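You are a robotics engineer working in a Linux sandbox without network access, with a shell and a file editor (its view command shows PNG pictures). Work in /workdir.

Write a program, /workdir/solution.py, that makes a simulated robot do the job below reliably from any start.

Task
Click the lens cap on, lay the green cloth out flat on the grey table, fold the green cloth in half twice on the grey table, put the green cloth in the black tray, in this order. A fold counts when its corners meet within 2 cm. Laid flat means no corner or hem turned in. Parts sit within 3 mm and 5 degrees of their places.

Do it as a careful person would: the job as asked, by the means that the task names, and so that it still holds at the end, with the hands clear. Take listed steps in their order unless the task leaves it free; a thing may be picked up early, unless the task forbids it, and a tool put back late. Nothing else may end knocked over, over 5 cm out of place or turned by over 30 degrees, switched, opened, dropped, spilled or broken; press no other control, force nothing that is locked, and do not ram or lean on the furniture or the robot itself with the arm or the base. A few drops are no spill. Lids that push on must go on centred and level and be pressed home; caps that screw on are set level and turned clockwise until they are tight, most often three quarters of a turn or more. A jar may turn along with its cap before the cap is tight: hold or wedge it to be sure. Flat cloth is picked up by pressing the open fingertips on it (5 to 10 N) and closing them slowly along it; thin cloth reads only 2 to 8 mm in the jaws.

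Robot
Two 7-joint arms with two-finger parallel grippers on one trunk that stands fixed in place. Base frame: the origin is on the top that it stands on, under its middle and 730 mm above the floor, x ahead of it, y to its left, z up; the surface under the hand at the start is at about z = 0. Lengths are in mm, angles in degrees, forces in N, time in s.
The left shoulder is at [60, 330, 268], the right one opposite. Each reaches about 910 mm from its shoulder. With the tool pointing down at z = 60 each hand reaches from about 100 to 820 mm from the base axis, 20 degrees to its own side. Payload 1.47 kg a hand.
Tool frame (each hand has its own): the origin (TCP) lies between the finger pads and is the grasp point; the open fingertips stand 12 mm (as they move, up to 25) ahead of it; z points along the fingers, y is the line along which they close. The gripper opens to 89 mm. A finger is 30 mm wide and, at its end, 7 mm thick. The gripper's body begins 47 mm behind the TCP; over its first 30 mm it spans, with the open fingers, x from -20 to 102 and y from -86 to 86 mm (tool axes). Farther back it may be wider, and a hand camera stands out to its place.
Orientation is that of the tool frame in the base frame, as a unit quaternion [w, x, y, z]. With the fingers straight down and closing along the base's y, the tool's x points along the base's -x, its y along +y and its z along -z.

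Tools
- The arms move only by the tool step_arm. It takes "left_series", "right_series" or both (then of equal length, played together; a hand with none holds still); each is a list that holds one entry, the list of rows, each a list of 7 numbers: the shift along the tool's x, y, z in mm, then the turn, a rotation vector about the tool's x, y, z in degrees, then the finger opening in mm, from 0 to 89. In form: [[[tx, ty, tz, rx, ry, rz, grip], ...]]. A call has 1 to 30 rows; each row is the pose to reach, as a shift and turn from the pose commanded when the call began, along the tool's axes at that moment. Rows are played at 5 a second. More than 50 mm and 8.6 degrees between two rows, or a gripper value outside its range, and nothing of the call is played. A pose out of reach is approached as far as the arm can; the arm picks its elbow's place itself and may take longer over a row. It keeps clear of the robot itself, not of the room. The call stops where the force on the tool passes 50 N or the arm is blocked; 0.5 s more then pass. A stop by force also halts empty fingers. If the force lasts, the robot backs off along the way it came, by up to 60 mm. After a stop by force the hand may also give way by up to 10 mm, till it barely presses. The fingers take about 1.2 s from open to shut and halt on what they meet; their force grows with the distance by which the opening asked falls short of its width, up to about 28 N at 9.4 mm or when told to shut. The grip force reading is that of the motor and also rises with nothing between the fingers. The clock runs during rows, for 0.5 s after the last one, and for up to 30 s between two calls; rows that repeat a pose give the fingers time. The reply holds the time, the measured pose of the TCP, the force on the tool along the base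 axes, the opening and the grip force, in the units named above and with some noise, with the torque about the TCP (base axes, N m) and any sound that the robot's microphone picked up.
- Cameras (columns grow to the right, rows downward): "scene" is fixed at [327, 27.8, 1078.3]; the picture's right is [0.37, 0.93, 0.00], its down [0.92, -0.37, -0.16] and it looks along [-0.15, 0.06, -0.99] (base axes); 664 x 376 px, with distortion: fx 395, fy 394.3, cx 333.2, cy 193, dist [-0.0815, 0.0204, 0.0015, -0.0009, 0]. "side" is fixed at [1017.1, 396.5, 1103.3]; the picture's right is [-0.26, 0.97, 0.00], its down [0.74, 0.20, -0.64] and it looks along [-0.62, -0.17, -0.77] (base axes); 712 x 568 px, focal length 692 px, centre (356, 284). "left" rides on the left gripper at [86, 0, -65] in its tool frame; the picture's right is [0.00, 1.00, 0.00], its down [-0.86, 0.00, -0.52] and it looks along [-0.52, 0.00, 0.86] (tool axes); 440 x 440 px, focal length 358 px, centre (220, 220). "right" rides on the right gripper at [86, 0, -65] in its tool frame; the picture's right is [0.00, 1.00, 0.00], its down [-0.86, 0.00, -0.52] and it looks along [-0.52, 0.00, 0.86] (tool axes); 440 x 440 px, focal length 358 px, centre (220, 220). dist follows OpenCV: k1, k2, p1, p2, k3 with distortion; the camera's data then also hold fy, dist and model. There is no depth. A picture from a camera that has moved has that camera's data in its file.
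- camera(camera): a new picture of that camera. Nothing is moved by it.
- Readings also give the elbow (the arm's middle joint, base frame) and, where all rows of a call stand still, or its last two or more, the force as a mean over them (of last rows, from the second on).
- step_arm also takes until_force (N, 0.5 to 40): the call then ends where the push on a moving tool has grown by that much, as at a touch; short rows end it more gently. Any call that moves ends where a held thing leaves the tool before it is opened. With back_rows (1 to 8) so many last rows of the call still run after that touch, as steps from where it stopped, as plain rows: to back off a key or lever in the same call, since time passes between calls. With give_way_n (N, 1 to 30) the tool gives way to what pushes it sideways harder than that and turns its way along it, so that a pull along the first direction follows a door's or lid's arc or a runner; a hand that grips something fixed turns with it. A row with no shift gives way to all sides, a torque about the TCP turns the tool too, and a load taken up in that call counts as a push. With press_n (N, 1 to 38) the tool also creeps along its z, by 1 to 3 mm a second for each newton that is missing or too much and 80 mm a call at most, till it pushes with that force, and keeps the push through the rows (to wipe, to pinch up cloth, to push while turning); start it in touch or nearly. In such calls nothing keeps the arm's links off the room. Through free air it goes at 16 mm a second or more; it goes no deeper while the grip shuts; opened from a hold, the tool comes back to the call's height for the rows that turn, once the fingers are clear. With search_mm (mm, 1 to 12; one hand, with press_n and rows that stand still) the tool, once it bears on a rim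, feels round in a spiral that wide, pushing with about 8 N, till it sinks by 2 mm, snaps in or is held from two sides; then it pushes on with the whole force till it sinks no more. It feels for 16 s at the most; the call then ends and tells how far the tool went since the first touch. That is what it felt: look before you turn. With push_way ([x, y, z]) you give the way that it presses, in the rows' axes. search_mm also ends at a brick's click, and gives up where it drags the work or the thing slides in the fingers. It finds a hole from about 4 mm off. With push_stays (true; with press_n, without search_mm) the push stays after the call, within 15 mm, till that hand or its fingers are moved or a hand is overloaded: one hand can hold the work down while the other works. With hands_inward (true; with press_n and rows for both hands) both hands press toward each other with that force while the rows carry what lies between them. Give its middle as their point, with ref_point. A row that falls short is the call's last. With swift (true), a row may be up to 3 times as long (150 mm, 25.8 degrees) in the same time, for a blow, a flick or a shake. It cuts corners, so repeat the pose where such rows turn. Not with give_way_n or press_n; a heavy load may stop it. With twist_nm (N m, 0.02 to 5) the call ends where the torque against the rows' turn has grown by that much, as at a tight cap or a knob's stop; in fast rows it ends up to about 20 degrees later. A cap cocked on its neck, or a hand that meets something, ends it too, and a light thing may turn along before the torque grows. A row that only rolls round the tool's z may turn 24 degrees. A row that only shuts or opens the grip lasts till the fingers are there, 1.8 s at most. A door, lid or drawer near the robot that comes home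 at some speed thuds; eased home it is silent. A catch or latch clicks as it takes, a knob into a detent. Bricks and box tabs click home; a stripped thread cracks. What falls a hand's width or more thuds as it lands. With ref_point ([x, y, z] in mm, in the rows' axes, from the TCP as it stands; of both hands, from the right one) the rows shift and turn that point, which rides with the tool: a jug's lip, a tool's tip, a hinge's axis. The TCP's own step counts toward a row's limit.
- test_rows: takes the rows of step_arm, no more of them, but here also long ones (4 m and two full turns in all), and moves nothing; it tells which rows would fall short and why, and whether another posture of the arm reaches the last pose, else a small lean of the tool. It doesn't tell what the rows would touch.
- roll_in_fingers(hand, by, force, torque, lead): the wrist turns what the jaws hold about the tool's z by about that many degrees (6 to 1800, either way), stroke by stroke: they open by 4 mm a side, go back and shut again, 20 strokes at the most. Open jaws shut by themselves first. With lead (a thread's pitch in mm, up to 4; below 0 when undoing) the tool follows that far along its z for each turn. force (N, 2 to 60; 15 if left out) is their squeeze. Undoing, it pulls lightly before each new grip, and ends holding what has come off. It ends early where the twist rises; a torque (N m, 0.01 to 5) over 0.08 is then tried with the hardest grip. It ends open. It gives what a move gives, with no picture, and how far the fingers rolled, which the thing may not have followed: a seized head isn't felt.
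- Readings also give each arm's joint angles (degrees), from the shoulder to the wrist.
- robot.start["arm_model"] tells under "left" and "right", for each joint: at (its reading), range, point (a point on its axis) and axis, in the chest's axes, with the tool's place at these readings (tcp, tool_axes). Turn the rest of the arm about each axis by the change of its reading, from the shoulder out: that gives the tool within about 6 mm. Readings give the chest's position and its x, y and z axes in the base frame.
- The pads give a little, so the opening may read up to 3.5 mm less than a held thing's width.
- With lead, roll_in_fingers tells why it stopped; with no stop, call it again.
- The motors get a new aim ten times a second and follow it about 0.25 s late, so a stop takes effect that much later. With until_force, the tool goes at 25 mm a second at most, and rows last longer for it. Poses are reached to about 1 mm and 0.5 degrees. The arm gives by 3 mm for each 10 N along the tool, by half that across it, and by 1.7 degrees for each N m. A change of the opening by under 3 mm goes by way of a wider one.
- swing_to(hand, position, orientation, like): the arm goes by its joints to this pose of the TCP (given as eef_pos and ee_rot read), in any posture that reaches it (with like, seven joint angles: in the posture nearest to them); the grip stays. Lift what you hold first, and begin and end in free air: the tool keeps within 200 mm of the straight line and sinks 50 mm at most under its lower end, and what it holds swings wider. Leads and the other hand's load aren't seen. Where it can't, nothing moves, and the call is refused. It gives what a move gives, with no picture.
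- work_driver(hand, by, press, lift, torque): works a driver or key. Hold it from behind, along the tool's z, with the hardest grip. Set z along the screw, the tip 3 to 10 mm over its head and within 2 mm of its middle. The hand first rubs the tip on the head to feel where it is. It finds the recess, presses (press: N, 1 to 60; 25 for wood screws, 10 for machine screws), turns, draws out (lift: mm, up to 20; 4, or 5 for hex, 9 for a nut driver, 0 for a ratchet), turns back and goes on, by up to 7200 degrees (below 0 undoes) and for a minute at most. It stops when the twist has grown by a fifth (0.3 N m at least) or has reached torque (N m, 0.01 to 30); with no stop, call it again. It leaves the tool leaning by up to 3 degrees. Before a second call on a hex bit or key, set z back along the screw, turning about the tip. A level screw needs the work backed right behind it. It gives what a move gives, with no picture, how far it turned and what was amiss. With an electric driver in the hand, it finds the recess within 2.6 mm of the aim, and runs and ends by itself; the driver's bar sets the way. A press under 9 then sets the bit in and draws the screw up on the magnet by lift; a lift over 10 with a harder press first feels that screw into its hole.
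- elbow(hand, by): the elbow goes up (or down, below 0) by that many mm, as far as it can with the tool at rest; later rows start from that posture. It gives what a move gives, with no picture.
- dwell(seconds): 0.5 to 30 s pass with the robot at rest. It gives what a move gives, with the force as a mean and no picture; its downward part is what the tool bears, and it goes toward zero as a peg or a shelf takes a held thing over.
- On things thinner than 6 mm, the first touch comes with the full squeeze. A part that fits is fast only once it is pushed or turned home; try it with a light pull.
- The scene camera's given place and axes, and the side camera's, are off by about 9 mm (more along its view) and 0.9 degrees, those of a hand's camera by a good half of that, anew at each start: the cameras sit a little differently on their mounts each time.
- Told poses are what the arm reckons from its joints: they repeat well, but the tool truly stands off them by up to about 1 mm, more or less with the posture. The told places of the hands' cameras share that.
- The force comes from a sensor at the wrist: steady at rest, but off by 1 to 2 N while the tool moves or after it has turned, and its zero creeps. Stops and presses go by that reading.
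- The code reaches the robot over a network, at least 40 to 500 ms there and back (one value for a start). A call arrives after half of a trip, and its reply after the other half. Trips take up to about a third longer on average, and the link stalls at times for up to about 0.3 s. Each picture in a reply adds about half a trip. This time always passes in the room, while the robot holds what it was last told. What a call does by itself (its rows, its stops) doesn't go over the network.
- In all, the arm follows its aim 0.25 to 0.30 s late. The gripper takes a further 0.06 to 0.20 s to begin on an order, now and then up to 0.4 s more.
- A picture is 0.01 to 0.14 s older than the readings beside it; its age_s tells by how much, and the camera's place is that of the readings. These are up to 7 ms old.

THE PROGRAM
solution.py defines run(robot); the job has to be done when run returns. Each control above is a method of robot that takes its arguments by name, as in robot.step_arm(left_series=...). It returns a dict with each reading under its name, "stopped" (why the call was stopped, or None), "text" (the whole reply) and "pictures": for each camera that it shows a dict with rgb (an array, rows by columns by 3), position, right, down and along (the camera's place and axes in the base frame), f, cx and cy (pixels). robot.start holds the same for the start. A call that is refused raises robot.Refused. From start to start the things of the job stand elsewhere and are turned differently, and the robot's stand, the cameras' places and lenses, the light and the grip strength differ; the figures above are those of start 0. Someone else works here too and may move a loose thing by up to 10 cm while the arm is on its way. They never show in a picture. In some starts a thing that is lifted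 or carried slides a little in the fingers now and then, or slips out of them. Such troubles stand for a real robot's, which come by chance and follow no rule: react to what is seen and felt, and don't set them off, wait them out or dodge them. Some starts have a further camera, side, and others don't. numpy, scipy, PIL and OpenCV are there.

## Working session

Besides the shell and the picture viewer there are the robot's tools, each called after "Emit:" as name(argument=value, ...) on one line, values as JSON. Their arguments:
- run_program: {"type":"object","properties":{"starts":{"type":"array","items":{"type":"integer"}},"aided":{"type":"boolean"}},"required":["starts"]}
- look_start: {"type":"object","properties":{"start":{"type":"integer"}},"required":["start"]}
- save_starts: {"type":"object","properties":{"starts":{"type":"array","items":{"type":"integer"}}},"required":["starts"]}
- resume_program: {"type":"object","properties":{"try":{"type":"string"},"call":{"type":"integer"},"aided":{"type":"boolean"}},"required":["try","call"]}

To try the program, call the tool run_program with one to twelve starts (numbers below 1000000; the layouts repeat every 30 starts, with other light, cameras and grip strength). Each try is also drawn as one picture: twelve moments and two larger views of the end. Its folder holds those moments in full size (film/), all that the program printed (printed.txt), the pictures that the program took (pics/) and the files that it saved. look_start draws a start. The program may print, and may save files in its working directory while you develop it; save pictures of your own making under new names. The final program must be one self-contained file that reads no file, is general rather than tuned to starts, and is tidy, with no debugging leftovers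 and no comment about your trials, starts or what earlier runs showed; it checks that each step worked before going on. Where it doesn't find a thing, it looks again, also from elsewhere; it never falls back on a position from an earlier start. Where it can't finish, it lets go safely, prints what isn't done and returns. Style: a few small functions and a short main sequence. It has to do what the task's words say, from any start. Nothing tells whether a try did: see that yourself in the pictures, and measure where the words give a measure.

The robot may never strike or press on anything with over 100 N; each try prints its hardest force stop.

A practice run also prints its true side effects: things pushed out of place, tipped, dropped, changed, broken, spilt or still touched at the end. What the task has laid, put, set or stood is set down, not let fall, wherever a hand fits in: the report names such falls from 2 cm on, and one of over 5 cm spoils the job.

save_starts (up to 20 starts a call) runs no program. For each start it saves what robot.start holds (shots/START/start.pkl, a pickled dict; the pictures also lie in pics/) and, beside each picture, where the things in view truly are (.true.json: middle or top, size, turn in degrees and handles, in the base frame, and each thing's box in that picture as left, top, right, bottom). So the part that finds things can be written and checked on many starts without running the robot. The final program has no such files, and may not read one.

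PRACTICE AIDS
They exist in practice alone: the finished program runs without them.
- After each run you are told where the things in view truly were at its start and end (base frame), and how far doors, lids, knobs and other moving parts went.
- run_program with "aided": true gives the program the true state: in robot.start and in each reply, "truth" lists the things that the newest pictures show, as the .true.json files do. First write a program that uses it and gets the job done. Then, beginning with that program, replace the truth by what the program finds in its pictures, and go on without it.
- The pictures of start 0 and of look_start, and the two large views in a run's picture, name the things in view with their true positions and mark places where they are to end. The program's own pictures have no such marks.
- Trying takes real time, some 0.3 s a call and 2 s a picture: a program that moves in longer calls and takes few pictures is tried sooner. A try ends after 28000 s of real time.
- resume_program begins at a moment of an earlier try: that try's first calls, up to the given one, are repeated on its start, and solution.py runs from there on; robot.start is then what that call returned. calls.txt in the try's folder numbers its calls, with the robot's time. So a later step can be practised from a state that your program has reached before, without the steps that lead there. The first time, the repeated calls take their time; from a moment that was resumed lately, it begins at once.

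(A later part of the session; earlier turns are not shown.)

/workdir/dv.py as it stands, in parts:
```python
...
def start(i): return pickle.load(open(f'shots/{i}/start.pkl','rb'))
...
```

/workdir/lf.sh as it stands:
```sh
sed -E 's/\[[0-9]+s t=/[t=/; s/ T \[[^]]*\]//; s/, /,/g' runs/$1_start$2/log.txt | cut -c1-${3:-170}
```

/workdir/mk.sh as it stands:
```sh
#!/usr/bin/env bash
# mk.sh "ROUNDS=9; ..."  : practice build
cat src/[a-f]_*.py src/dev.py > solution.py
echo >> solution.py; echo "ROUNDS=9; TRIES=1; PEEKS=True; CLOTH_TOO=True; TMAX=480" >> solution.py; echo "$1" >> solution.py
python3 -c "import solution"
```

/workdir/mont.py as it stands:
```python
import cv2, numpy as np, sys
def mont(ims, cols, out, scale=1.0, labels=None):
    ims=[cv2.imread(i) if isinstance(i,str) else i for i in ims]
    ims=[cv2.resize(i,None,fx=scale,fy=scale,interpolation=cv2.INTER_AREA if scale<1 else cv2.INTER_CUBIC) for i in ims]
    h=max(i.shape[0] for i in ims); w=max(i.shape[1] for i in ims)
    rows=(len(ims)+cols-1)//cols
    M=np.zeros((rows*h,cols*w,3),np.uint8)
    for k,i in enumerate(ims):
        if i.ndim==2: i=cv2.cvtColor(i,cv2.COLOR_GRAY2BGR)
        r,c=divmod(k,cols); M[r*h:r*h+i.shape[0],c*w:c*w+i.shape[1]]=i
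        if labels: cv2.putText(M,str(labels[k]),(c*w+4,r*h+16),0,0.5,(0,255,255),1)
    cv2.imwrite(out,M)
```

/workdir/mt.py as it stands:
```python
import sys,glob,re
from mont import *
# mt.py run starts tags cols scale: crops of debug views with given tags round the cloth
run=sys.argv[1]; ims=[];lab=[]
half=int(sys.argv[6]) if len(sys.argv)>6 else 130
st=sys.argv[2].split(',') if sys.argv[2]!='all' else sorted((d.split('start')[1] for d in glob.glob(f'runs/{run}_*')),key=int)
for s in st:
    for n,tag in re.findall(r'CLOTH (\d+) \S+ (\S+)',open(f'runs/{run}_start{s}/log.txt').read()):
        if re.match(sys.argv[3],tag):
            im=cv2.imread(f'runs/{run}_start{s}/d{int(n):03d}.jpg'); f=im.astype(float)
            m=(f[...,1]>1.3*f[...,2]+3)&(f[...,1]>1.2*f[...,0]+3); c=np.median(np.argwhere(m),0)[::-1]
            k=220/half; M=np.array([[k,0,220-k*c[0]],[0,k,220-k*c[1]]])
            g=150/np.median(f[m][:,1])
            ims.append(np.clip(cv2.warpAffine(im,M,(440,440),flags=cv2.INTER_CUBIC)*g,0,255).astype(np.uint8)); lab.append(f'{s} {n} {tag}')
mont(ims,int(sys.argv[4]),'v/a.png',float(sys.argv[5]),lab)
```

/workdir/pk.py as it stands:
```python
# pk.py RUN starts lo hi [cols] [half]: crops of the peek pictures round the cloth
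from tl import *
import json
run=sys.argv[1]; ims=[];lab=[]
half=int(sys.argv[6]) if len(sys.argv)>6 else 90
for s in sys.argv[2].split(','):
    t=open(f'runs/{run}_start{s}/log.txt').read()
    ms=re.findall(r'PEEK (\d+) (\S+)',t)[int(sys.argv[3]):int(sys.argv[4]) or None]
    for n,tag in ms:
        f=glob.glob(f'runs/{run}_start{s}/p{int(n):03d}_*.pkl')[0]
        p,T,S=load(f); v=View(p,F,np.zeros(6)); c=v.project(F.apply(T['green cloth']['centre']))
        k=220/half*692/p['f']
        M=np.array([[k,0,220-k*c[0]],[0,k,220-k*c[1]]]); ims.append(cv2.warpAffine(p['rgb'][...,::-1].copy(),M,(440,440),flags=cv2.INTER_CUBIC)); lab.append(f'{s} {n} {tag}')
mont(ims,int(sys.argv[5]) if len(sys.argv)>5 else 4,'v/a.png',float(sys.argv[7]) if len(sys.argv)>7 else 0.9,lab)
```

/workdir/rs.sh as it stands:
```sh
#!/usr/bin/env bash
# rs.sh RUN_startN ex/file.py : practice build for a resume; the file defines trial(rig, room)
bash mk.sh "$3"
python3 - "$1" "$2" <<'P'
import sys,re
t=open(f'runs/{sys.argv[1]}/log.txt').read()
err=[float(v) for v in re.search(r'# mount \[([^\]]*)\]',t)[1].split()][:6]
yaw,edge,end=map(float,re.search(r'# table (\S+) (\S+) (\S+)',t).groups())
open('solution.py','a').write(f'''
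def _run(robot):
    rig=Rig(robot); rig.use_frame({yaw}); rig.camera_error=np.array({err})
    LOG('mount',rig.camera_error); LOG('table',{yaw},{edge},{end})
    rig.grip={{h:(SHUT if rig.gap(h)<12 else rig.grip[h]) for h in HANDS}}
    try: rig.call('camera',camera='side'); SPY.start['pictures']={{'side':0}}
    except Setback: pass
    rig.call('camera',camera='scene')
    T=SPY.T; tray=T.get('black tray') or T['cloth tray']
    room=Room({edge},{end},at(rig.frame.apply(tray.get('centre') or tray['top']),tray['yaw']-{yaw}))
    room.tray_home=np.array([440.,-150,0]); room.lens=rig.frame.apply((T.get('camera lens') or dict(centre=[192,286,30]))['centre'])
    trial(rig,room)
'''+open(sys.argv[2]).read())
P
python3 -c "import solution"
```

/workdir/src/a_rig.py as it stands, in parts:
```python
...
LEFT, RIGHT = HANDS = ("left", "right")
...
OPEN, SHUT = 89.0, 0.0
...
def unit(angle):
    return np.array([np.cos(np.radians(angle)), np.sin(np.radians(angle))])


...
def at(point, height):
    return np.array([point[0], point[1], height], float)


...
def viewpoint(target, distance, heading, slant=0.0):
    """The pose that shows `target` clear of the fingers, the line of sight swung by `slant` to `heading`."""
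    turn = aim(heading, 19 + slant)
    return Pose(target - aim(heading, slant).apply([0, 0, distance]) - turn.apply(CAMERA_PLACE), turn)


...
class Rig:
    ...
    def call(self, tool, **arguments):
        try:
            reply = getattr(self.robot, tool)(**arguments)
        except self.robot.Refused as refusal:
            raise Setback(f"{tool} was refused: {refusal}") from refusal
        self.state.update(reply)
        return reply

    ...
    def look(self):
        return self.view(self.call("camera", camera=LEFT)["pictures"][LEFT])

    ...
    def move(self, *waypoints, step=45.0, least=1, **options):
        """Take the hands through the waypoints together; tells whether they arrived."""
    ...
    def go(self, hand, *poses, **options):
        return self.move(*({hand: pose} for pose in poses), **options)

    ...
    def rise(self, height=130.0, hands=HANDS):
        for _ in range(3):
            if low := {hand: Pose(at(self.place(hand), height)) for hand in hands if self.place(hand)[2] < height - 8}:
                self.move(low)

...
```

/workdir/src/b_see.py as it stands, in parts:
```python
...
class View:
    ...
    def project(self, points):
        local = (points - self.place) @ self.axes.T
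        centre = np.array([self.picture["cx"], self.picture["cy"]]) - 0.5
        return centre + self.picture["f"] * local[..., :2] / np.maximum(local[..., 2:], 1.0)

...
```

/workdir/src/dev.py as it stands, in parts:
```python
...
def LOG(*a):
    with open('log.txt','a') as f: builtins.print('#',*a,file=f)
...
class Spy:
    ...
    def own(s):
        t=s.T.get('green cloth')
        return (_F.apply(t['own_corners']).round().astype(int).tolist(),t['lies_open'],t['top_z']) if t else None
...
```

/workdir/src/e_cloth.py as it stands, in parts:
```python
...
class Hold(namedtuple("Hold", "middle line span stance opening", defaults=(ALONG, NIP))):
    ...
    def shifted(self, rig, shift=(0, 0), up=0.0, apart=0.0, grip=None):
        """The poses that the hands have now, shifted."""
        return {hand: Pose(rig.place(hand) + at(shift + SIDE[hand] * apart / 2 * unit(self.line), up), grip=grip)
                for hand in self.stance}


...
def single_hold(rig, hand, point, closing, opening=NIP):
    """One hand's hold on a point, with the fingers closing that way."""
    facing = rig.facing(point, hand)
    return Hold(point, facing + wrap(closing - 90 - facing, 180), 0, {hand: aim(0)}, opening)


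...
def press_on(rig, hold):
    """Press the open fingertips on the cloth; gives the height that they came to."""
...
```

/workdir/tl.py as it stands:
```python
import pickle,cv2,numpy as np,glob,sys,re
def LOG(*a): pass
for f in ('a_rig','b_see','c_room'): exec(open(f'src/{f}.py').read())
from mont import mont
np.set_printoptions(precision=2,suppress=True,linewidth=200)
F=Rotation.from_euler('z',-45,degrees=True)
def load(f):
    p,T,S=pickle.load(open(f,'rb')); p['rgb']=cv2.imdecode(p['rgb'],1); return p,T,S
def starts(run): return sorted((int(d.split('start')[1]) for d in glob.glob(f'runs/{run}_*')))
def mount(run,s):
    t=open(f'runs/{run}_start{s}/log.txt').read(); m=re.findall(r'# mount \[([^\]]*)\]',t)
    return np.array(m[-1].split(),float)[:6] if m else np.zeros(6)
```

```bash
cd /workdir; bash lf.sh 026 30 220 | sed -n '/CLOTH 159/,$p'; echo; bash lf.sh 026 34 200 | sed -n '/CLOTH 88/,/CLOTH 108/p' | head -32;  echo; bash lf.sh 026 40 200 | sed -n '/CLOTH 120/,/CLOTH 140/p' | head -32; python3 pk.py 026 30,34,40 0 0 4 130
```

```text
CLOTH 159 t=308 flat sp 1.02 | ([[648,-6,3],[338,-4,3],[330,-320,2],[645,-320,1]],1.0,9.0) 
# edge [[-161.0,24.5],[151.2,22.7]] 0.3
160 [t=311.6] left [596.8,-267.3,135.2] F [0.4,0.1,-0.2] gap 32.0 0.0 q [33,25,-26,103,13,56,-44] E [332,34,514] 
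160 [t=311.6] right [377.4,-265.9,134.7] F [-0.4,0.1,0.1] gap 32.4 0.0 q [22,27,28,100,-15,57,101] E [-22,-320,509] 
161 [t=313.1] left [599.1,-266.5,35.8] F [0.4,0.4,0.0] gap 32.0 0.0 q [30,34,-22,106,18,43,-48] E [349,-1,483] 
161 [t=313.1] right [378.0,-265.9,36.0] F [0.1,0.3,0.4] gap 32.4 0.2 q [25,36,24,104,-19,44,104] E [15,-329,477] 
162 [t=314.8] left [600.2,-267.7,26.0] F [-0.6,0.8,7.8] gap 32.0 0.7 q [29,35,-21,106,18,42,-48] E [352,-6,479] {'press_n': 7}
162 [t=314.8] right [379.8,-265.7,26.5] F [-2.1,0.4,8.2] gap 32.8 1.1 q [26,37,23,104,-20,43,104] E [19,-329,472] {'press_n': 7}
163 [t=315.9] left [603.4,-290.9,25.8] F [-0.4,1.5,5.9] gap 32.0 0.0 q [29,39,-21,100,18,44,-46] E [356,-17,465] {'press_n': 7}
163 [t=315.9] right [383.5,-289.9,26.3] F [-0.9,1.9,8.3] gap 32.8 0.4 q [24,38,22,102,-20,44,101] E [19,-336,470] {'press_n': 7}
164 [t=318.0] left [602.7,-290.6,144.7] F [0.4,0.1,-0.3] gap 32.0 0.1 q [30,28,-23,96,12,59,-42] E [342,23,504] 
164 [t=318.0] right [382.6,-291.5,144.3] F [-0.2,0.4,0.3] gap 32.4 0.0 q [22,27,25,98,-13,58,97] E [-22,-323,509] 
165 [t=320.8] right [42.5,-509.5,299.4] F [-0.2,-0.2,0.0] gap 32.4 0.2 q [0,-29,0,132,0,77,0] E [-260,-208,550] {'hand': 'right'}
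166 [t=323.0] left [429.8,-114.4,450.6] F [0.0,0.0,0.3] gap 32.0 0.0 q [38,-38,-16,118,-3,82,-21] E [272,331,530] {'hand': 'left'}
167 [t=324.7] left [430.0,-114.8,450.2] F [0.1,0.2,0.0] gap 88.8 0.0 q [38,-38,-16,117,-3,82,-21] E [271,331,531] 
168 cam left
CLOTH 168 t=325 fold-edge sp 1.00 | ([[653,-30,3],[341,-30,2],[335,-345,-5],[649,-332,-12]],0.98,8.0) [302,312,314,315,432,448]
# edge [[-157.0,-0.1],[155.2,-1.4]] 0.2
169 [t=329.6] left [634.7,-342.9,57.2] F [0.3,-0.0,0.2] gap 76.8 0.1 q [26,63,-12,50,-14,84,64] E [380,-73,355] 
169 [t=329.6] right [343.9,-344.1,56.8] F [0.0,0.4,0.4] gap 76.0 0.1 q [11,33,20,106,18,52,-28] E [-14,-372,487] 
170 [t=331.7] left [632.6,-316.8,4.2] F [0.3,0.4,-0.5] gap 76.8 0.1 q [26,60,-12,64,-15,73,66] E [378,-70,367] 
170 [t=331.7] right [343.9,-317.3,5.6] F [-0.2,0.1,0.2] gap 76.0 0.0 q [14,38,21,107,18,45,-28] E [7,-375,467] 
171 [t=335.0] left [633.0,-336.7,26.9] F [0.0,0.4,1.7] gap 0.0 21.4 q [26,64,-12,55,-14,79,64] E [380,-74,353] 
171 [t=335.0] right [343.2,-336.4,26.6] F [-0.1,0.0,0.2] gap 1.6 27.7 q [12,36,21,106,17,48,-28] E [-2,-377,475] 
172 cam side
PEEK 172 clamped ([[651,-30,3],[337,-33,3],[342,-336,26],[649,-324,1]],0.96,26.0) max 435
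# gaps 0.0 1.6 Fy 0.0 0.0
# fold [496.4 -32.6] -0.8 -0.2 313 312 [  4.9 267.7]
173 [t=340.9] left [637.3,-56.5,35.0] F [-0.1,0.0,0.1] gap 0.0 21.3 q [1,11,-11,150,-2,3,38] E [357,121,546] 
173 [t=340.9] right [348.4,-51.7,36.6] F [-0.5,0.2,0.7] gap 1.6 27.9 q [59,39,14,95,-20,52,39] E [23,-211,464] 
# Gave up,as the cloth is not in the fingers. Not done: spread the cloth,fold it and put it in the tray; slide the tray back.
174 [t=341.9] right [348.4,-51.3,29.6] F [-0.4,0.1,0.2] gap 1.6 27.4 q [59,40,13,95,-21,51,39] E [26,-210,461] {'until_force': 5}
175 [t=343.2] right [348.4,-51.3,29.7] F [-0.0,-0.1,0.0] gap 26.8 0.0 q [59,40,13,95,-21,51,39] E [26,-210,461] 
176 [t=344.7] left [636.8,-56.1,169.7] F [0.1,-0.2,-0.2] gap 0.0 22.2 q [3,-12,-14,145,-9,30,42] E [279,206,565] 
176 [t=344.7] right [347.8,-52.0,169.7] F [-0.1,-0.4,-0.4] gap 26.8 0.2 q [57,28,16,89,-16,68,34] E [-16,-222,503] 

CLOTH 88 t=177 hem 2.62 309 sp 0.76 | ([[296,-271,1],[327,-40,3],[573,-37,31],[607,-258,3]],0.75,31.0) 
89 [t=182.8] left [550.2,-206.3,135.3] F [-0.4,0.3,0.3] gap 32.4 0.1 q [26,9,-16,122,3,49,-35] E [322,104,549] 
89 [t=182.8] right [349.0,-212.8,136.4] F [-0.4,0.4,-0.3] gap 31.5 0.0 q [22,23,33,107,-15,55,104] E [-37,-310,521] 
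90 [t=184.7] left [551.3,-205.2,36.8] F [0.0,0.1,0.2] gap 32.4 0.1 q [26,21,-16,126,10,34,-39] E [340,51,523] 
90 [t=184.7] right [351.4,-214.6,36.3] F [-0.4,0.6,0.0] gap 31.5 0.1 q [26,33,28,110,-22,42,109] E [5,-317,488] 
91 [t=186.7] left [551.8,-206.2,26.1] F [-1.1,1.3,6.2] gap 32.4 0.8 q [25,23,-15,126,11,33,-40] E [342,45,519] {'press_n': 7}
91 [t=186.7] right [352.8,-214.5,26.0] F [-1.4,0.0,7.2] gap 31.5 0.9 q [27,34,27,110,-23,41,109] E [11,-317,483] {'press_n': 7}
92 [t=188.9] left [557.8,-296.0,26.1] F [-0.3,1.7,6.8] gap 32.4 1.2 q [26,34,-12,106,10,41,-37] E [354,-1,481] {'press_n': 7}
92 [t=188.9] right [357.4,-293.4,26.0] F [-0.1,2.4,7.5] gap 31.5 0.6 q [20,34,25,109,-21,41,102] E [4,-342,483] {'press_n': 7}
93 [t=191.3] left [557.4,-294.7,124.7] F [-0.5,0.4,0.3] gap 32.4 0.1 q [27,24,-13,103,7,54,-35] E [339,37,514] 
93 [t=191.3] right [354.7,-295.6,124.6] F [0.1,0.4,-0.1] gap 31.5 0.1 q [18,24,28,107,-14,53,98] E [-37,-327,518] 
94 [t=196.0] left [598.4,-345.2,57.4] F [-0.4,0.1,0.4] gap 75.6 0.0 q [39,62,-32,58,3,80,59] E [332,-85,365] 
94 [t=196.0] right [308.9,-345.1,56.4] F [0.4,-0.1,0.6] gap 75.6 0.0 q [-16,37,48,114,-2,47,-16] E [-58,-435,481] 
95 [t=197.7] left [597.3,-320.4,5.4] F [-0.2,0.2,0.6] gap 75.6 0.1 q [41,61,-31,70,3,70,60] E [323,-84,370] 
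95 [t=197.7] right [309.4,-319.4,6.3] F [0.4,-0.5,0.4] gap 75.6 0.1 q [-10,42,44,116,-5,40,-14] E [-33,-439,460] 
96 [t=201.0] left [599.8,-336.2,27.3] F [-0.2,2.8,5.9] gap 3.6 5.0 q [39,63,-31,62,2,77,60] E [331,-86,360] 
96 [t=201.0] right [308.2,-339.8,27.4] F [0.4,-0.3,0.7] gap 0.0 22.5 q [-15,41,47,115,-5,44,-15] E [-47,-445,467] 
97 cam side
PEEK 97 clamped ([[299,-342,-10],[334,-117,3],[575,-87,39],[600,-330,16]],0.73,39.0) max 379
# gaps 3.6 0.0 Fy 3.0 -0.0
98 [t=205.0] left [597.4,-225.6,371.1] F [-0.2,0.1,-0.4] gap 2.7 2.8 q [54,-6,-41,104,-12,64,62] E [308,175,563] 
98 [t=205.0] right [308.8,-225.4,373.4] F [-0.1,0.4,-0.5] gap 0.0 22.2 q [7,12,56,84,-19,92,18] E [-95,-295,549] 
# Trying again: the cloth is not in the fingers
99 [t=206.8] right [309.2,-225.4,373.5] F [-0.2,0.1,-0.2] gap 36.0 0.2 q [7,12,56,84,-19,93,18] E [-94,-296,549] 
100 [t=209.2] right [42.1,-508.6,300.1] F [-0.1,-0.1,0.3] gap 36.0 0.1 q [0,-29,0,132,0,77,0] E [-259,-206,549] {'hand': 'right'}
101 [t=214.1] left [261.4,-309.2,465.2] F [-0.3,-0.3,0.2] gap 2.7 3.2 q [68,14,-28,61,7,106,36] E [254,74,541] 
102 [t=220.9] left [576.0,-54.4,39.4] F [-0.5,-0.1,0.4] gap 2.7 3.1 q [55,13,-58,145,22,30,-28] E [304,92,547] 
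103 [t=222.7] left [587.2,-45.4,39.4] F [-0.1,0.1,0.3] gap 60.0 0.1 q [53,14,-58,144,23,30,-31] E [308,90,546] 
104 [t=224.2] left [587.3,-44.3,129.9] F [0.1,0.1,0.3] gap 60.0 0.0 q [57,-15,-64,141,-19,47,0] E [333,234,557] 
105 [t=225.5] left [587.4,-44.9,150.5] F [-0.4,0.4,0.1] gap 60.0 0.1 q [55,-18,-61,139,-20,52,2] E [332,249,555] 
106 [t=227.8] left [330.1,-117.5,570.6] F [-0.4,0.1,-0.4] gap 60.0 0.1 q [34,-30,-1,92,3,100,-11] E [257,291,548] {'hand': 'left'}
107 [t=229.6] left [330.2,-117.5,570.7] F [-0.1,0.1,0.1] gap 88.8 0.0 q [34,-30,-1,92,3,100,-11] E [258,291,548] 

CLOTH 120 t=254 hem 2.08 306 sp 0.68 | ([[314,-68,17],[603,-39,2],[554,-268,1],[266,-168,24]],0.67,25.0) 
121 [t=259.6] left [519.2,-198.1,134.9] F [0.4,-0.2,0.0] gap 32.3 0.1 q [31,5,-19,127,2,48,-53] E [310,121,555] 
121 [t=259.6] right [332.4,-132.4,133.6] F [0.2,-0.2,0.5] gap 32.0 0.0 q [23,25,42,107,-20,55,138] E [-30,-303,516] 
122 [t=261.5] left [521.0,-197.1,35.9] F [0.6,0.1,0.0] gap 32.3 0.1 q [32,18,-18,131,10,33,-59] E [324,60,531] 
122 [t=261.5] right [330.5,-132.7,36.7] F [0.2,-0.2,0.4] gap 32.0 0.1 q [28,34,35,110,-28,44,143] E [11,-305,485] 
123 [t=263.4] left [521.1,-197.7,25.9] F [-0.4,1.8,8.0] gap 32.8 0.7 q [31,20,-18,131,12,31,-60] E [327,54,527] {'press_n': 7}
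123 [t=263.4] right [331.7,-131.6,27.0] F [-1.6,-1.0,8.0] gap 32.3 1.1 q [29,36,34,110,-28,42,143] E [16,-305,480] {'press_n': 7}
124 [t=266.8] left [557.3,-293.0,25.9] F [0.0,2.0,6.9] gap 32.3 0.7 q [31,34,-18,107,16,41,-40] E [342,-6,481] {'press_n': 7}
124 [t=266.8] right [356.0,-292.0,27.0] F [-0.4,1.3,6.9] gap 32.0 0.6 q [12,37,34,109,-29,43,108] E [1,-365,477] {'press_n': 7}
125 [t=268.5] left [555.4,-292.3,126.2] F [0.5,0.2,0.6] gap 32.3 0.0 q [33,24,-20,104,10,53,-37] E [329,35,516] 
125 [t=268.5] right [354.9,-293.2,126.7] F [-0.1,-0.2,0.3] gap 32.0 0.0 q [8,26,39,107,-20,54,102] E [-40,-346,515] 
126 [t=272.6] left [599.3,-342.0,54.8] F [-0.4,-0.3,-0.1] gap 76.5 0.0 q [41,64,-37,59,8,81,57] E [325,-88,361] 
126 [t=272.6] right [307.7,-342.6,56.6] F [-0.8,0.3,1.2] gap 76.5 0.1 q [-26,46,60,114,-19,50,-3] E [-73,-479,451] 
127 [t=274.2] left [597.2,-316.5,6.4] F [-0.0,-1.0,0.0] gap 76.5 0.0 q [44,62,-36,71,8,70,58] E [312,-87,367] 
127 [t=274.2] right [308.7,-316.6,5.3] F [-0.8,0.1,1.3] gap 76.5 0.0 q [-20,51,54,115,-22,42,-2] E [-47,-480,430] 
128 [t=277.5] left [598.9,-335.2,27.3] F [-0.4,0.6,3.9] gap 2.4 24.5 q [42,64,-37,63,9,76,57] E [320,-90,356] 
128 [t=277.5] right [308.2,-336.7,27.0] F [-1.1,0.1,1.2] gap 0.0 20.2 q [-23,48,57,115,-20,45,-4] E [-61,-480,441] 
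129 cam side
PEEK 129 clamped ([[327,-235,19],[597,-129,2],[612,-332,20],[324,-355,22]],0.63,29.0) max 355
# gaps 2.4 0.0 Fy 1.0 0.0
130 [t=281.3] left [596.2,-222.2,371.0] F [0.8,0.6,0.2] gap 1.9 25.5 q [69,-8,-54,104,-16,65,64] E [320,186,562] 
130 [t=281.3] right [308.6,-223.9,374.9] F [0.1,-0.8,-0.2] gap 0.0 20.3 q [-2,17,70,83,-25,95,22] E [-86,-317,543] 
# Trying again: the cloth is not in the fingers
131 [t=283.1] right [308.9,-222.6,375.0] F [0.1,-0.5,-0.3] gap 36.0 0.1 q [-2,17,70,83,-25,95,22] E [-86,-317,543] 
132 [t=285.8] right [42.1,-508.8,299.7] F [-0.1,0.1,-0.1] gap 36.0 0.1 q [0,-29,0,133,0,77,0] E [-260,-207,549] {'hand': 'right'}
133 [t=290.5] left [262.2,-305.9,464.7] F [0.3,0.7,0.0] gap 1.9 25.4 q [81,16,-46,62,12,107,33] E [240,77,540] 
134 [t=296.5] left [574.4,-52.1,37.5] F [0.0,0.4,0.3] gap 1.9 24.5 q [103,-18,-113,145,-32,32,11] E [395,207,540] 
135 [t=298.3] left [585.8,-42.6,38.2] F [-0.1,0.1,0.4] gap 60.0 0.1 q [102,-19,-114,144,-32,32,9] E [397,213,539] 
136 [t=299.8] left [585.4,-42.2,130.2] F [-0.4,0.6,0.3] gap 60.0 0.1 q [61,-19,-69,142,-24,48,4] E [345,253,551] 
137 [t=301.0] left [586.0,-42.6,150.1] F [0.2,0.5,0.2] gap 60.0 0.1 q [60,-23,-66,140,-26,53,6] E [346,269,547] 
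138 [t=303.4] left [330.1,-114.7,570.4] F [0.6,1.0,0.7] gap 60.0 0.1 q [34,-31,-2,92,3,100,-11] E [258,293,547] {'hand': 'left'}
139 [t=305.2] left [330.0,-114.6,570.4] F [0.6,0.9,0.8] gap 88.8 0.0 q [34,-31,-2,92,3,100,-11] E [258,293,547] 
```

View /workdir/v/a.png

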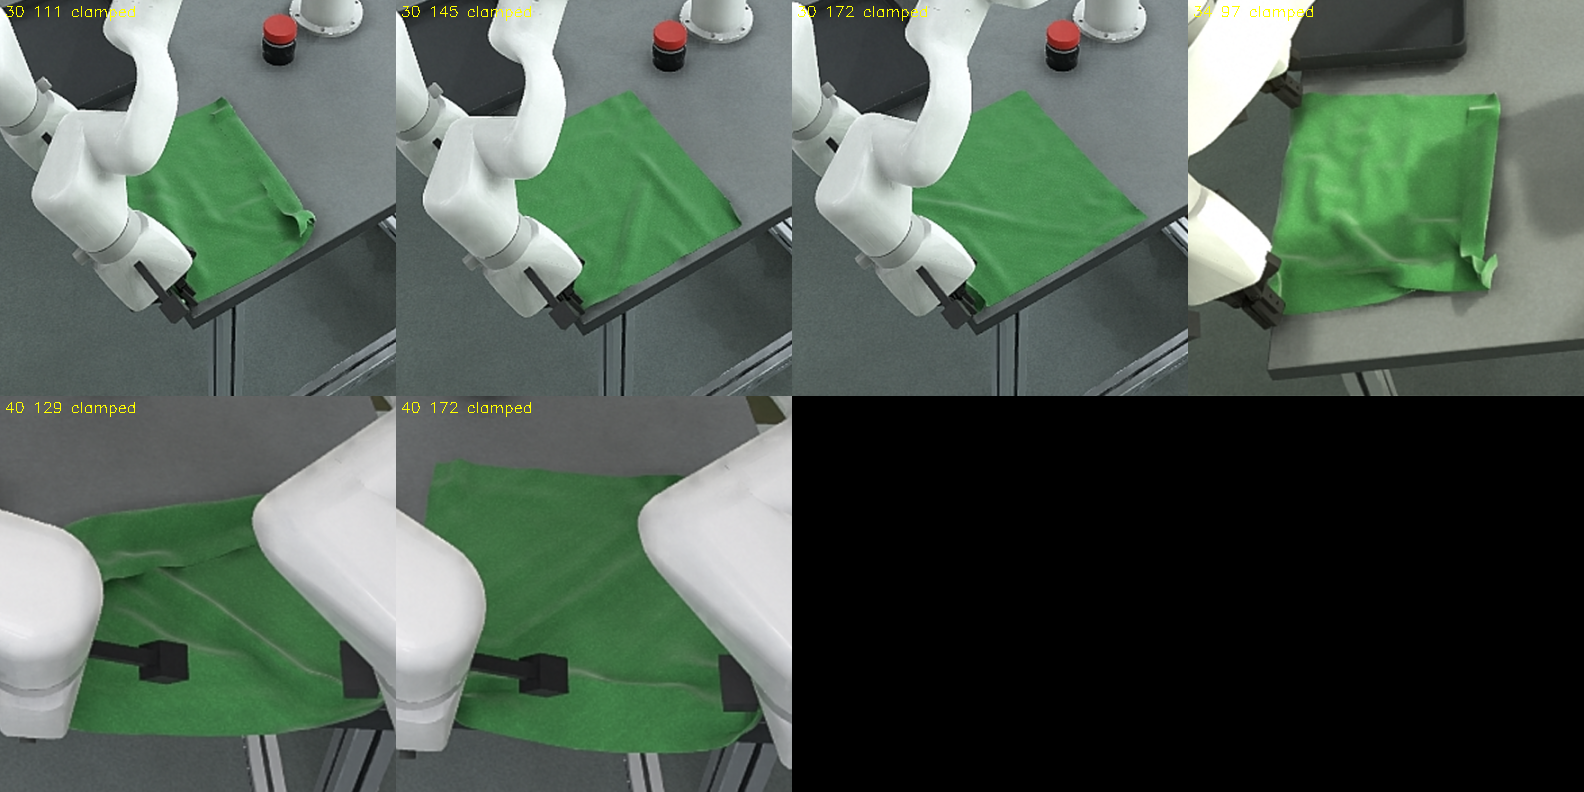

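```bash
cd /workdir; for s in 31 33 36 37 41; do echo == $s; sed -n '/ flat sp/,$p' runs/026_start$s/log.txt | grep -E "^(CLOTH|PEEK)" | sed -E 's/, /,/g' | cut -c1-160; done; python3 mt.py 026 31,33,36,37,41 'fold1|fold2|tray' 6 0.7 180
```

```text
== 31
CLOTH 156 t=303 flat sp 1.02 | ([[281,-300,4],[595,-319,2],[619,-5,3],[310,16,1]],1.0,7.0) 
CLOTH 165 t=319 fold-edge sp 1.01 | ([[297,-346,1],[610,-342,-5],[615,-28,4],[303,-29,1]],1.0,6.0) [312,313,314,317,438,450]
PEEK 169 clamped ([[305,-336,29],[610,-328,9],[622,-42,4],[308,-33,1]],0.97,29.0) max 433
PEEK 171 down ([[308,-50,36],[612,-57,16],[620,-29,5],[307,-24,1]],0.51,36.0) max 314
CLOTH 177 t=344 fold1 sp 0.51 | ([[303,-28,1],[610,-38,20],[620,-26,5],[307,-24,1]],0.51,20.0) [6,22,304,308,313,317]
CLOTH 186 t=366 fold-edge sp 0.51 | ([[341,-346,-5],[346,-40,20],[334,-30,5],[336,-343,-4]],0.51,20.0) [6,22,304,307,313,316]
PEEK 190 clamped ([[347,-337,30],[344,-45,20],[333,-33,5],[339,-333,19]],0.49,30.0) max 305
PEEK 192 down ([[346,-52,37],[334,-32,11],[333,-23,4],[337,-54,26]],0.26,37.0) max 46
CLOTH 198 t=391 fold2 sp 0.25 | ([[342,-24,10],[334,-30,11],[332,-24,2],[335,-38,14]],0.26,21.0) [9,10,11,13,16,19]
CLOTH 205 t=405 fold-edge sp 0.25 | ([[317,-350,2],[325,-356,0],[317,-354,-12],[332,-359,1]],0.26,17.0) [8,10,15,15,18,20]
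CLOTH 212 t=414 fold-edge sp 0.25 | ([[317,-350,2],[324,-356,0],[317,-354,-12],[332,-358,1]],0.26,17.0) [8,9,14,15,17,20]
PEEK 218 clamped ([[323,-336,23],[328,-327,2],[321,-338,0],[339,-332,14]],0.23,34.0) max 24
PEEK 221 hung ([[78,-157,192],[83,-158,171],[76,-168,163],[93,-157,185]],0.08,204.0) max 31
PEEK 223 laid ([[79,-277,30],[85,-274,9],[78,-286,5],[95,-276,23]],0.21,43.0) max 27
CLOTH 229 t=446 tray sp 0.26 | ([[77,-301,18],[80,-293,7],[78,-304,5],[91,-307,11]],0.25,33.0) [11,13,14,15,17,18]
== 33
CLOTH 210 t=424 flat sp 1.02 | ([[609,13,15],[626,-294,14],[317,-320,3],[301,-5,8]],1.0,15.0) 
CLOTH 219 t=440 fold-edge sp 1.01 | ([[612,-38,15],[607,-347,10],[298,-349,0],[305,-34,8]],0.98,15.0) [307,309,309,315,435,442]
PEEK 223 clamped ([[622,-52,14],[588,-334,21],[301,-337,26],[312,-36,8]],0.97,31.0) max 429
PEEK 225 down ([[618,-38,16],[594,-55,26],[305,-52,34],[311,-31,8]],0.5,38.0) max 314
CLOTH 231 t=467 fold1 sp 0.52 | ([[621,-35,11],[598,-34,3],[302,-32,9],[310,-30,7]],0.51,16.0) [8,24,288,296,311,319]
CLOTH 240 t=490 fold-edge sp 0.52 | ([[350,-28,10],[349,-49,2],[339,-346,9],[337,-337,7]],0.51,16.0) [9,22,288,297,309,318]
PEEK 244 clamped ([[346,-33,10],[346,-54,1],[346,-338,31],[341,-332,19]],0.49,31.0) max 306
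PEEK 246 down ([[347,-22,11],[345,-40,1],[344,-46,39],[338,-48,26]],0.25,39.0) max 38
CLOTH 252 t=515 fold2 sp 0.26 | ([[346,-20,8],[346,-40,1],[341,-17,15],[337,-31,12]],0.25,23.0) [9,15,15,17,21,27]
CLOTH 259 t=528 fold-edge sp 0.25 | ([[321,-339,-3],[341,-341,-10],[320,-348,3],[334,-353,0]],0.26,24.0) [11,15,17,19,21,26]
PEEK 265 clamped ([[327,-333,20],[349,-335,21],[327,-338,34],[347,-343,42]],0.23,42.0) max 31
PEEK 268 hung ([[66,-168,189],[88,-168,191],[65,-165,203],[84,-166,212]],0.08,214.0) max 29
PEEK 270 laid ([[70,-286,28],[93,-288,29],[71,-287,42],[91,-290,50]],0.21,51.0) max 31
CLOTH 276 t=564 tray sp 0.27 | ([[63,-306,8],[86,-307,7],[65,-315,15],[83,-322,14]],0.26,25.0) [12,17,19,23,24,26]
== 36
CLOTH 156 t=326 flat sp 1.00 | ([[639,-291,1],[322,-313,1],[299,1,2],[608,13,13]],0.99,15.0) 
CLOTH 165 t=344 fold-edge sp 0.98 | ([[612,-340,-11],[295,-346,-3],[296,-31,2],[607,-42,12]],0.99,14.0) [299,311,315,317,436,442]
PEEK 169 clamped ([[608,-331,17],[305,-335,27],[302,-33,3],[614,-56,12]],0.95,29.0) max 427
PEEK 171 down ([[607,-61,24],[302,-52,37],[303,-27,2],[614,-47,4]],0.48,37.0) max 314
CLOTH 177 t=371 fold1 sp 0.50 | ([[606,-36,19],[298,-30,6],[303,-27,2],[615,-48,3]],0.49,19.0) [7,22,304,308,313,318]
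CLOTH 186 t=393 fold-edge sp 0.50 | ([[332,-40,18],[336,-347,2],[332,-342,0],[344,-30,3]],0.5,18.0) [7,22,303,307,312,317]
PEEK 190 clamped ([[326,-45,17],[346,-339,36],[339,-334,25],[342,-34,4]],0.49,36.0) max 307
PEEK 192 down ([[323,-26,10],[335,-55,43],[327,-58,33],[346,-18,3]],0.26,43.0) max 56
CLOTH 198 t=420 fold2 sp 0.25 | ([[322,-26,6],[330,-20,5],[323,-35,8],[345,-17,1]],0.26,21.0) [9,10,16,17,25,29]
CLOTH 205 t=434 fold-edge sp 0.25 | ([[327,-356,2],[320,-349,3],[336,-356,4],[317,-332,0]],0.26,21.0) [9,10,17,18,26,31]
PEEK 211 clamped ([[337,-327,14],[332,-336,32],[342,-332,44],[326,-327,14]],0.24,44.0) max 34
PEEK 214 hung ([[90,-155,184],[84,-153,204],[95,-141,212],[79,-154,184]],0.07,212.0) max 35
PEEK 216 laid ([[91,-274,23],[85,-276,43],[95,-268,54],[80,-274,24]],0.22,55.0) max 34
CLOTH 222 t=469 tray sp 0.27 | ([[85,-296,5],[78,-299,22],[95,-310,23],[75,-287,14]],0.25,23.0) [15,16,19,20,25,32]
== 37
CLOTH 220 t=443 flat sp 1.01 | ([[608,8,3],[302,-1,4],[307,-317,3],[618,-305,1]],0.99,10.0) 
CLOTH 229 t=460 fold-edge sp 0.99 | ([[612,-33,3],[302,-32,3],[299,-349,3],[611,-341,-10]],0.98,8.0) [308,310,312,317,437,445]
PEEK 233 clamped ([[614,-36,3],[302,-33,5],[301,-337,26],[603,-340,24]],0.98,26.0) max 435
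PEEK 235 down ([[613,-25,4],[302,-30,5],[303,-56,35],[605,-54,40]],0.5,40.0) max 313
CLOTH 241 t=486 fold1 sp 0.51 | ([[613,-25,3],[302,-30,1],[301,-33,3],[610,-30,16]],0.5,18.0) [4,14,308,309,311,312]
CLOTH 250 t=506 fold-edge sp 0.50 | ([[334,-32,3],[336,-344,-3],[338,-345,0],[339,-37,15]],0.51,17.0) [4,14,308,308,312,313]
PEEK 254 clamped ([[333,-37,3],[342,-334,23],[344,-336,28],[337,-43,15]],0.49,28.0) max 300
PEEK 256 down ([[334,-23,5],[342,-50,32],[344,-48,36],[335,-27,10]],0.26,36.0) max 41
CLOTH 262 t=531 fold2 sp 0.25 | ([[332,-23,3],[337,-28,10],[341,-21,8],[334,-25,6]],0.26,16.0) [4,6,8,8,10,10]
CLOTH 269 t=545 fold-edge sp 0.25 | ([[325,-351,-16],[331,-355,1],[323,-350,0],[327,-356,-4]],0.25,15.0) [6,8,9,13,16,18]
PEEK 275 clamped ([[327,-337,-3],[334,-340,40],[327,-337,32],[334,-330,10]],0.22,40.0) max 44
PEEK 278 hung ([[72,-163,161],[79,-154,211],[72,-156,204],[79,-157,181]],0.07,211.0) max 51
PEEK 280 laid ([[74,-283,5],[81,-276,49],[73,-276,41],[80,-274,19]],0.21,49.0) max 45
CLOTH 286 t=578 tray sp 0.26 | ([[78,-307,5],[75,-305,27],[68,-301,24],[75,-298,6]],0.25,31.0) [9,10,20,22,22,22]
== 41
CLOTH 150 t=301 flat sp 1.01 | ([[610,-4,1],[610,-320,2],[298,-320,9],[302,-9,11]],0.99,11.0) 
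CLOTH 159 t=317 fold-edge sp 1.00 | ([[614,-30,1],[612,-345,0],[301,-347,7],[303,-35,11]],0.98,11.0) [311,311,312,315,438,446]
PEEK 163 clamped ([[611,-40,1],[610,-337,26],[313,-339,33],[298,-51,11]],0.94,33.0) max 424
PEEK 165 down ([[612,-36,1],[612,-54,35],[313,-52,41],[299,-43,11]],0.47,41.0) max 314
CLOTH 171 t=344 fold1 sp 0.51 | ([[612,-36,1],[614,-32,2],[310,-20,6],[298,-42,9]],0.5,16.0) [5,25,302,304,314,316]
CLOTH 180 t=365 fold-edge sp 0.50 | ([[345,-37,1],[341,-34,4],[330,-337,6],[353,-349,8]],0.49,15.0) [6,26,300,303,312,315]
PEEK 184 clamped ([[342,-42,1],[338,-40,2],[332,-332,16],[356,-337,24]],0.49,26.0) max 298
PEEK 186 down ([[330,-41,1],[325,-40,1],[338,-61,22],[362,-59,31]],0.27,34.0) max 51
CLOTH 192 t=392 fold2 sp 0.27 | ([[330,-41,1],[325,-40,3],[338,-45,16],[361,-38,9]],0.28,23.0) [5,17,19,25,32,37]
CLOTH 199 t=407 fold-edge sp 0.26 | ([[321,-348,-5],[317,-352,-2],[325,-342,12],[329,-322,9]],0.27,23.0) [6,18,19,21,31,34]
CLOTH 206 t=419 fold-edge sp 0.26 | ([[326,-347,-5],[322,-352,-2],[330,-342,12],[332,-321,9]],0.27,23.0) [7,18,19,21,30,34]
PEEK 212 clamped ([[334,-335,28],[331,-337,36],[337,-333,30],[339,-326,15]],0.24,36.0) max 25
PEEK 215 hung ([[69,-162,197],[66,-161,204],[72,-160,197],[73,-161,180]],0.09,204.0) max 25
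PEEK 217 laid ([[71,-284,38],[69,-284,46],[75,-281,38],[76,-279,21]],0.23,46.0) max 26
CLOTH 223 t=455 tray sp 0.28 | ([[67,-313,5],[64,-317,9],[70,-308,17],[71,-285,13]],0.27,27.0) [6,13,13,23,29,33]
```

View /workdir/v/a.png

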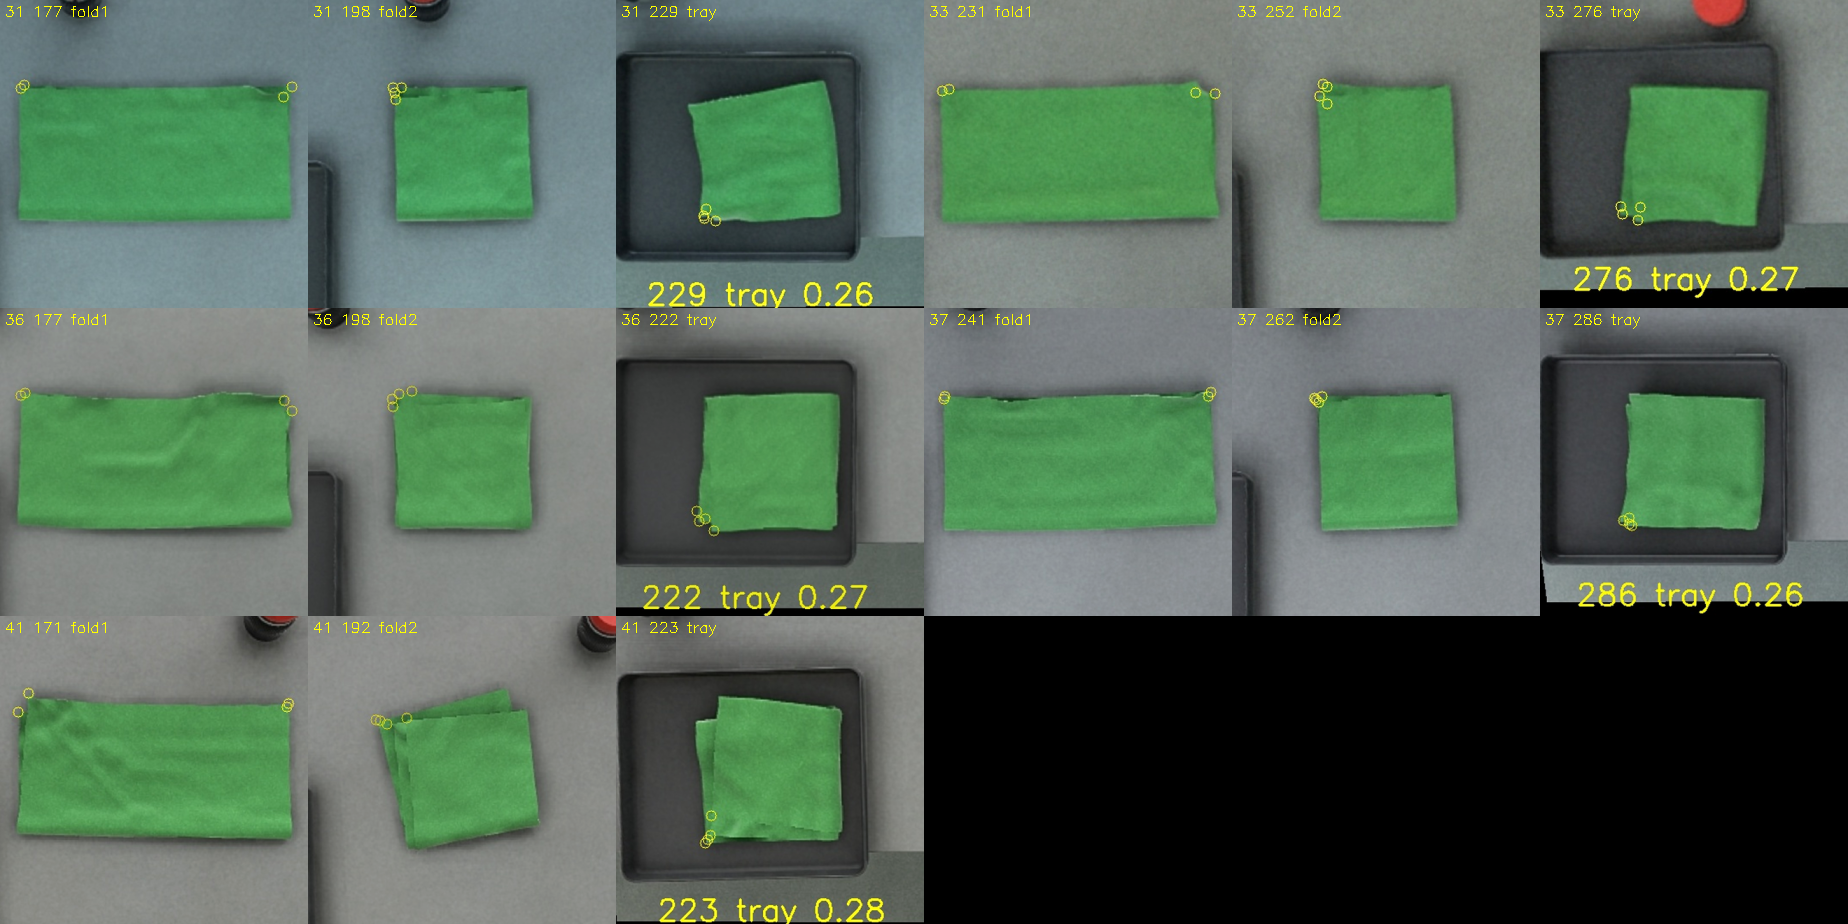

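```bash
cd /workdir; for f in runs/02[2346]_start*/log.txt; do grep -E "^CLOTH" $f | grep -A1 " iron " | sed -E 's/, /,/g' | cut -c1-140 | sed "s|^|${f:5:11} |"; done; ls ex; cat ex/$(ls -t ex | head -1)
```

```text
024_start24 CLOTH 143 t=268 iron sp 0.95 | ([[356,-42,5],[366,-349,-16],[676,-342,-15],[658,-36,1]],0.95,11.0) 
024_start24 CLOTH 154 t=286 comb 2.69 299 sp 0.95 | ([[357,-43,5],[368,-349,-17],[678,-342,-17],[658,-36,1]],0.95,10.0) 
024_start25 CLOTH 106 t=222 iron sp 1.02 | ([[311,11,7],[298,-301,1],[601,-324,6],[619,-12,1]],0.98,10.0) 
024_start25 CLOTH 117 t=240 flat sp 1.02 | ([[309,11,7],[292,-303,1],[601,-324,6],[619,-12,1]],0.98,10.0) 
024_start4/ CLOTH 101 t=187 iron sp 1.01 | ([[298,-27,1],[588,-48,12],[595,-348,-6],[284,-336,1]],0.98,13.0) 
024_start4/ CLOTH 117 t=214 flat sp 1.01 | ([[298,-27,1],[604,-38,13],[598,-349,-9],[284,-336,1]],0.98,13.0) 
024_start5/ CLOTH 189 t=393 iron sp 0.99 | ([[320,-312,1],[636,-315,1],[634,-11,15],[344,-25,18]],0.97,18.0) 
024_start5/ CLOTH 200 t=411 flat sp 1.00 | ([[308,-298,1],[624,-303,1],[626,5,15],[324,4,20]],0.99,20.0) 
026_start33 CLOTH 158 t=320 iron sp 1.02 | ([[634,-303,1],[595,-7,1],[303,-2,3],[324,-314,1]],0.99,11.0) 
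026_start33 CLOTH 169 t=338 hem 3.24 308 sp 1.02 | ([[638,-298,1],[606,5,1],[307,3,3],[327,-310,1]],1.0,8.0) 
026_start33 CLOTH 192 t=388 iron sp 1.02 | ([[602,18,15],[614,-282,10],[315,-318,3],[306,-12,7]],0.99,15.0) 
026_start33 CLOTH 210 t=424 flat sp 1.02 | ([[609,13,15],[626,-294,14],[317,-320,3],[301,-5,8]],1.0,15.0) 
cur.py
e1.py
e2.py
e3.py
e4.py
e5.py
e6.py
k1.py
k2.py
lib0.py
lib2.py
lib3.py
m7.py
m8.py
s1.py
s2.py
s3.py
s4.py
def CLOSE(rig,p,tag,heads=(-130,-60)):
    for h in heads:
        rig.rise()
        rig.go(LEFT,viewpoint(at(p,0),175,h,-25)._replace(grip=OPEN))
        v=rig.look(); c=v.project(at(p,0)); k=3
        cv2.imwrite(f'c{SPY.n:03d}_{tag}.png',cv2.warpAffine(v.rgb[...,::-1].astype(np.uint8),np.array([[k,0,220-k*c[0]],[0,k,220-k*c[1]]]),(440,440),flags=cv2.INTER_CUBIC))
    LOG(tag,SPY.own())
def iron(rig,corner,out,start=42,force=7):
    heading=rig.facing(corner)+wrap(out-90-rig.facing(corner),180)
    hold=Hold(corner-start*unit(out),heading,0,{LEFT:aim(0)},4)
    press_on(rig,hold)
    rig.move(hold.shifted(rig,24*unit(out),grip=52),least=12,press_n=force)
    LOG('ironed',SPY.own())
def trial(rig,room):
    c=np.array([296,-308.])
    iron(rig,c,-135)
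    CLOSE(rig,c+10,'iron')
    iron(rig,c,-135,28)
    CLOSE(rig,c+10,'iron2')
```

```bash
cd /workdir; cp -r src old/src5; cat > ex/libc.py <<'E'
def OWN(rig,tag):
    rig.call('camera',camera='side' if 'side' in SPY.start['pictures'] else 'scene'); LOG(tag,SPY.own()); return np.array(SPY.own()[0],float)
def CLOSE(rig,p,tag,heads=(-130,-40),slant=-25,k=3):
    for h in heads:
        rig.rise()
        rig.go(LEFT,viewpoint(at(p,0),175,h,slant)._replace(grip=OPEN))
        v=rig.look(); c=v.project(at(p,0))
        cv2.imwrite(f'c{SPY.n:03d}_{tag}.png',cv2.warpAffine(v.rgb[...,::-1].astype(np.uint8),np.array([[k,0,220-k*c[0]],[0,k,220-k*c[1]]]),(440,440),flags=cv2.INTER_CUBIC))
    LOG(tag,SPY.own())
E
cat ex/libc.py > ex/cur.py; cat >> ex/cur.py <<'E'
def trial(rig,room):
    o=OWN(rig,'start'); k=o[:,2].argmax(); c=o[k,:2]
    CLOSE(rig,c,'before',(-110,-40,30),-40)
    for force,rows in ((7,5),(20,10),(36,25)):
        hold=single_hold(rig,LEFT,c-3*unit(45),45,0)
        press_on(rig,hold)
        rig.move(hold.shifted(rig),least=rows,press_n=force)
        OWN(rig,f'pressed{force}')
        rig.rise()
        OWN(rig,f'after{force}')
    CLOSE(rig,c,'after',(-110,-40,30),-40)
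E
bash rs.sh 024_start4 ex/cur.py
```

```text
(no output)
```

Emit:
resume_program(try="024_start4", call=117, aided=true)

```text
start 4: the program ran to its end; ended at 265 s after 42 calls; force stops 0; side effects: cloth tray was pushed out of place; picture: runs/027_start4/film.png
truly, at the start (base frame, mm): camera lens middle [246.0, 433.0, 30.0], turned 69.0 degrees; lens cap middle [188.0, 297.0, 8.0], turned 32.0 degrees; green cloth middle [453.0, 235.0, 29.0], its own corners [[377.0, 220.0, 5.0], [459.0, 240.0, 5.0], [584.0, 263.0, 1.0], [407.0, 258.0, 23.0]], 19% lying open; grey table top [-7.0, 35.0, 0.0], turned 45.0 degrees; cloth tray top [370.0, 137.0, 4.0], turned 52.0 degrees; black tray middle [370.0, 137.0, 15.0], turned 52.0 degrees
truly, at the end (base frame, mm): camera lens middle [247.0, 433.0, 30.0], turned 69.0 degrees; lens cap middle [247.0, 433.0, 60.0], turned 75.0 degrees; green cloth middle [449.0, 184.0, 1.0], its own corners [[230.0, 195.0, 1.0], [456.0, 400.0, 13.0], [669.0, 176.0, -11.0], [438.0, -37.0, 1.0]], 98% lying open; grey table top [-7.0, 35.0, 0.0], turned 45.0 degrees; cloth tray top [249.0, -78.0, 4.0], turned 44.0 degrees; black tray middle [249.0, -78.0, 15.0], turned 44.0 degrees
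```

```bash
cd /workdir; grep "^#" runs/027_start4/log.txt; cat > mcl.py <<'E'
import sys,glob,os
from mont import *
fs=sorted(glob.glob(f'runs/{sys.argv[1]}_*/c*.png'))
def g(im):
    f=im.astype(float); m=(f[...,1]>1.3*f[...,2]+3)&(f[...,1]>1.2*f[...,0]+3)
    return np.clip(f*160/np.median(f[m][:,1]),0,255).astype(np.uint8) if m.any() else im
mont([g(cv2.imread(f)) for f in fs],int(sys.argv[2]),'v/a.png',float(sys.argv[3]),[os.path.basename(f) for f in fs])
E
python3 mcl.py 027 3 0.9
```

```text
# mount [ 1.02 -2.26  4.37 -0.21 -0.13  0.37]
# table 44.5 -322.0 657.0
# start ([[298, -27, 1], [604, -38, 13], [598, -349, -9], [284, -336, 1]], 0.98, 13.0)
# before ([[298, -27, 1], [604, -38, 13], [598, -349, -9], [284, -336, 1]], 0.98, 13.0)
# pressed7 ([[298, -27, 1], [609, -36, 1], [599, -349, -9], [284, -336, 1]], 0.98, 8.0)
# after7 ([[298, -27, 1], [604, -38, 14], [599, -349, -9], [284, -336, 1]], 0.98, 14.0)
# pressed20 ([[298, -27, 1], [610, -37, 0], [599, -349, -9], [284, -336, 1]], 0.99, 8.0)
# after20 ([[298, -27, 1], [605, -39, 13], [599, -349, -9], [284, -336, 1]], 0.98, 13.0)
# pressed36 ([[301, -25, 1], [614, -40, 1], [598, -349, -12], [284, -335, 1]], 0.99, 7.0)
# after36 ([[301, -25, 1], [605, -40, 13], [598, -349, -11], [284, -336, 1]], 0.98, 13.0)
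# after ([[301, -25, 1], [605, -40, 13], [598, -349, -11], [284, -336, 1]], 0.98, 13.0)
```

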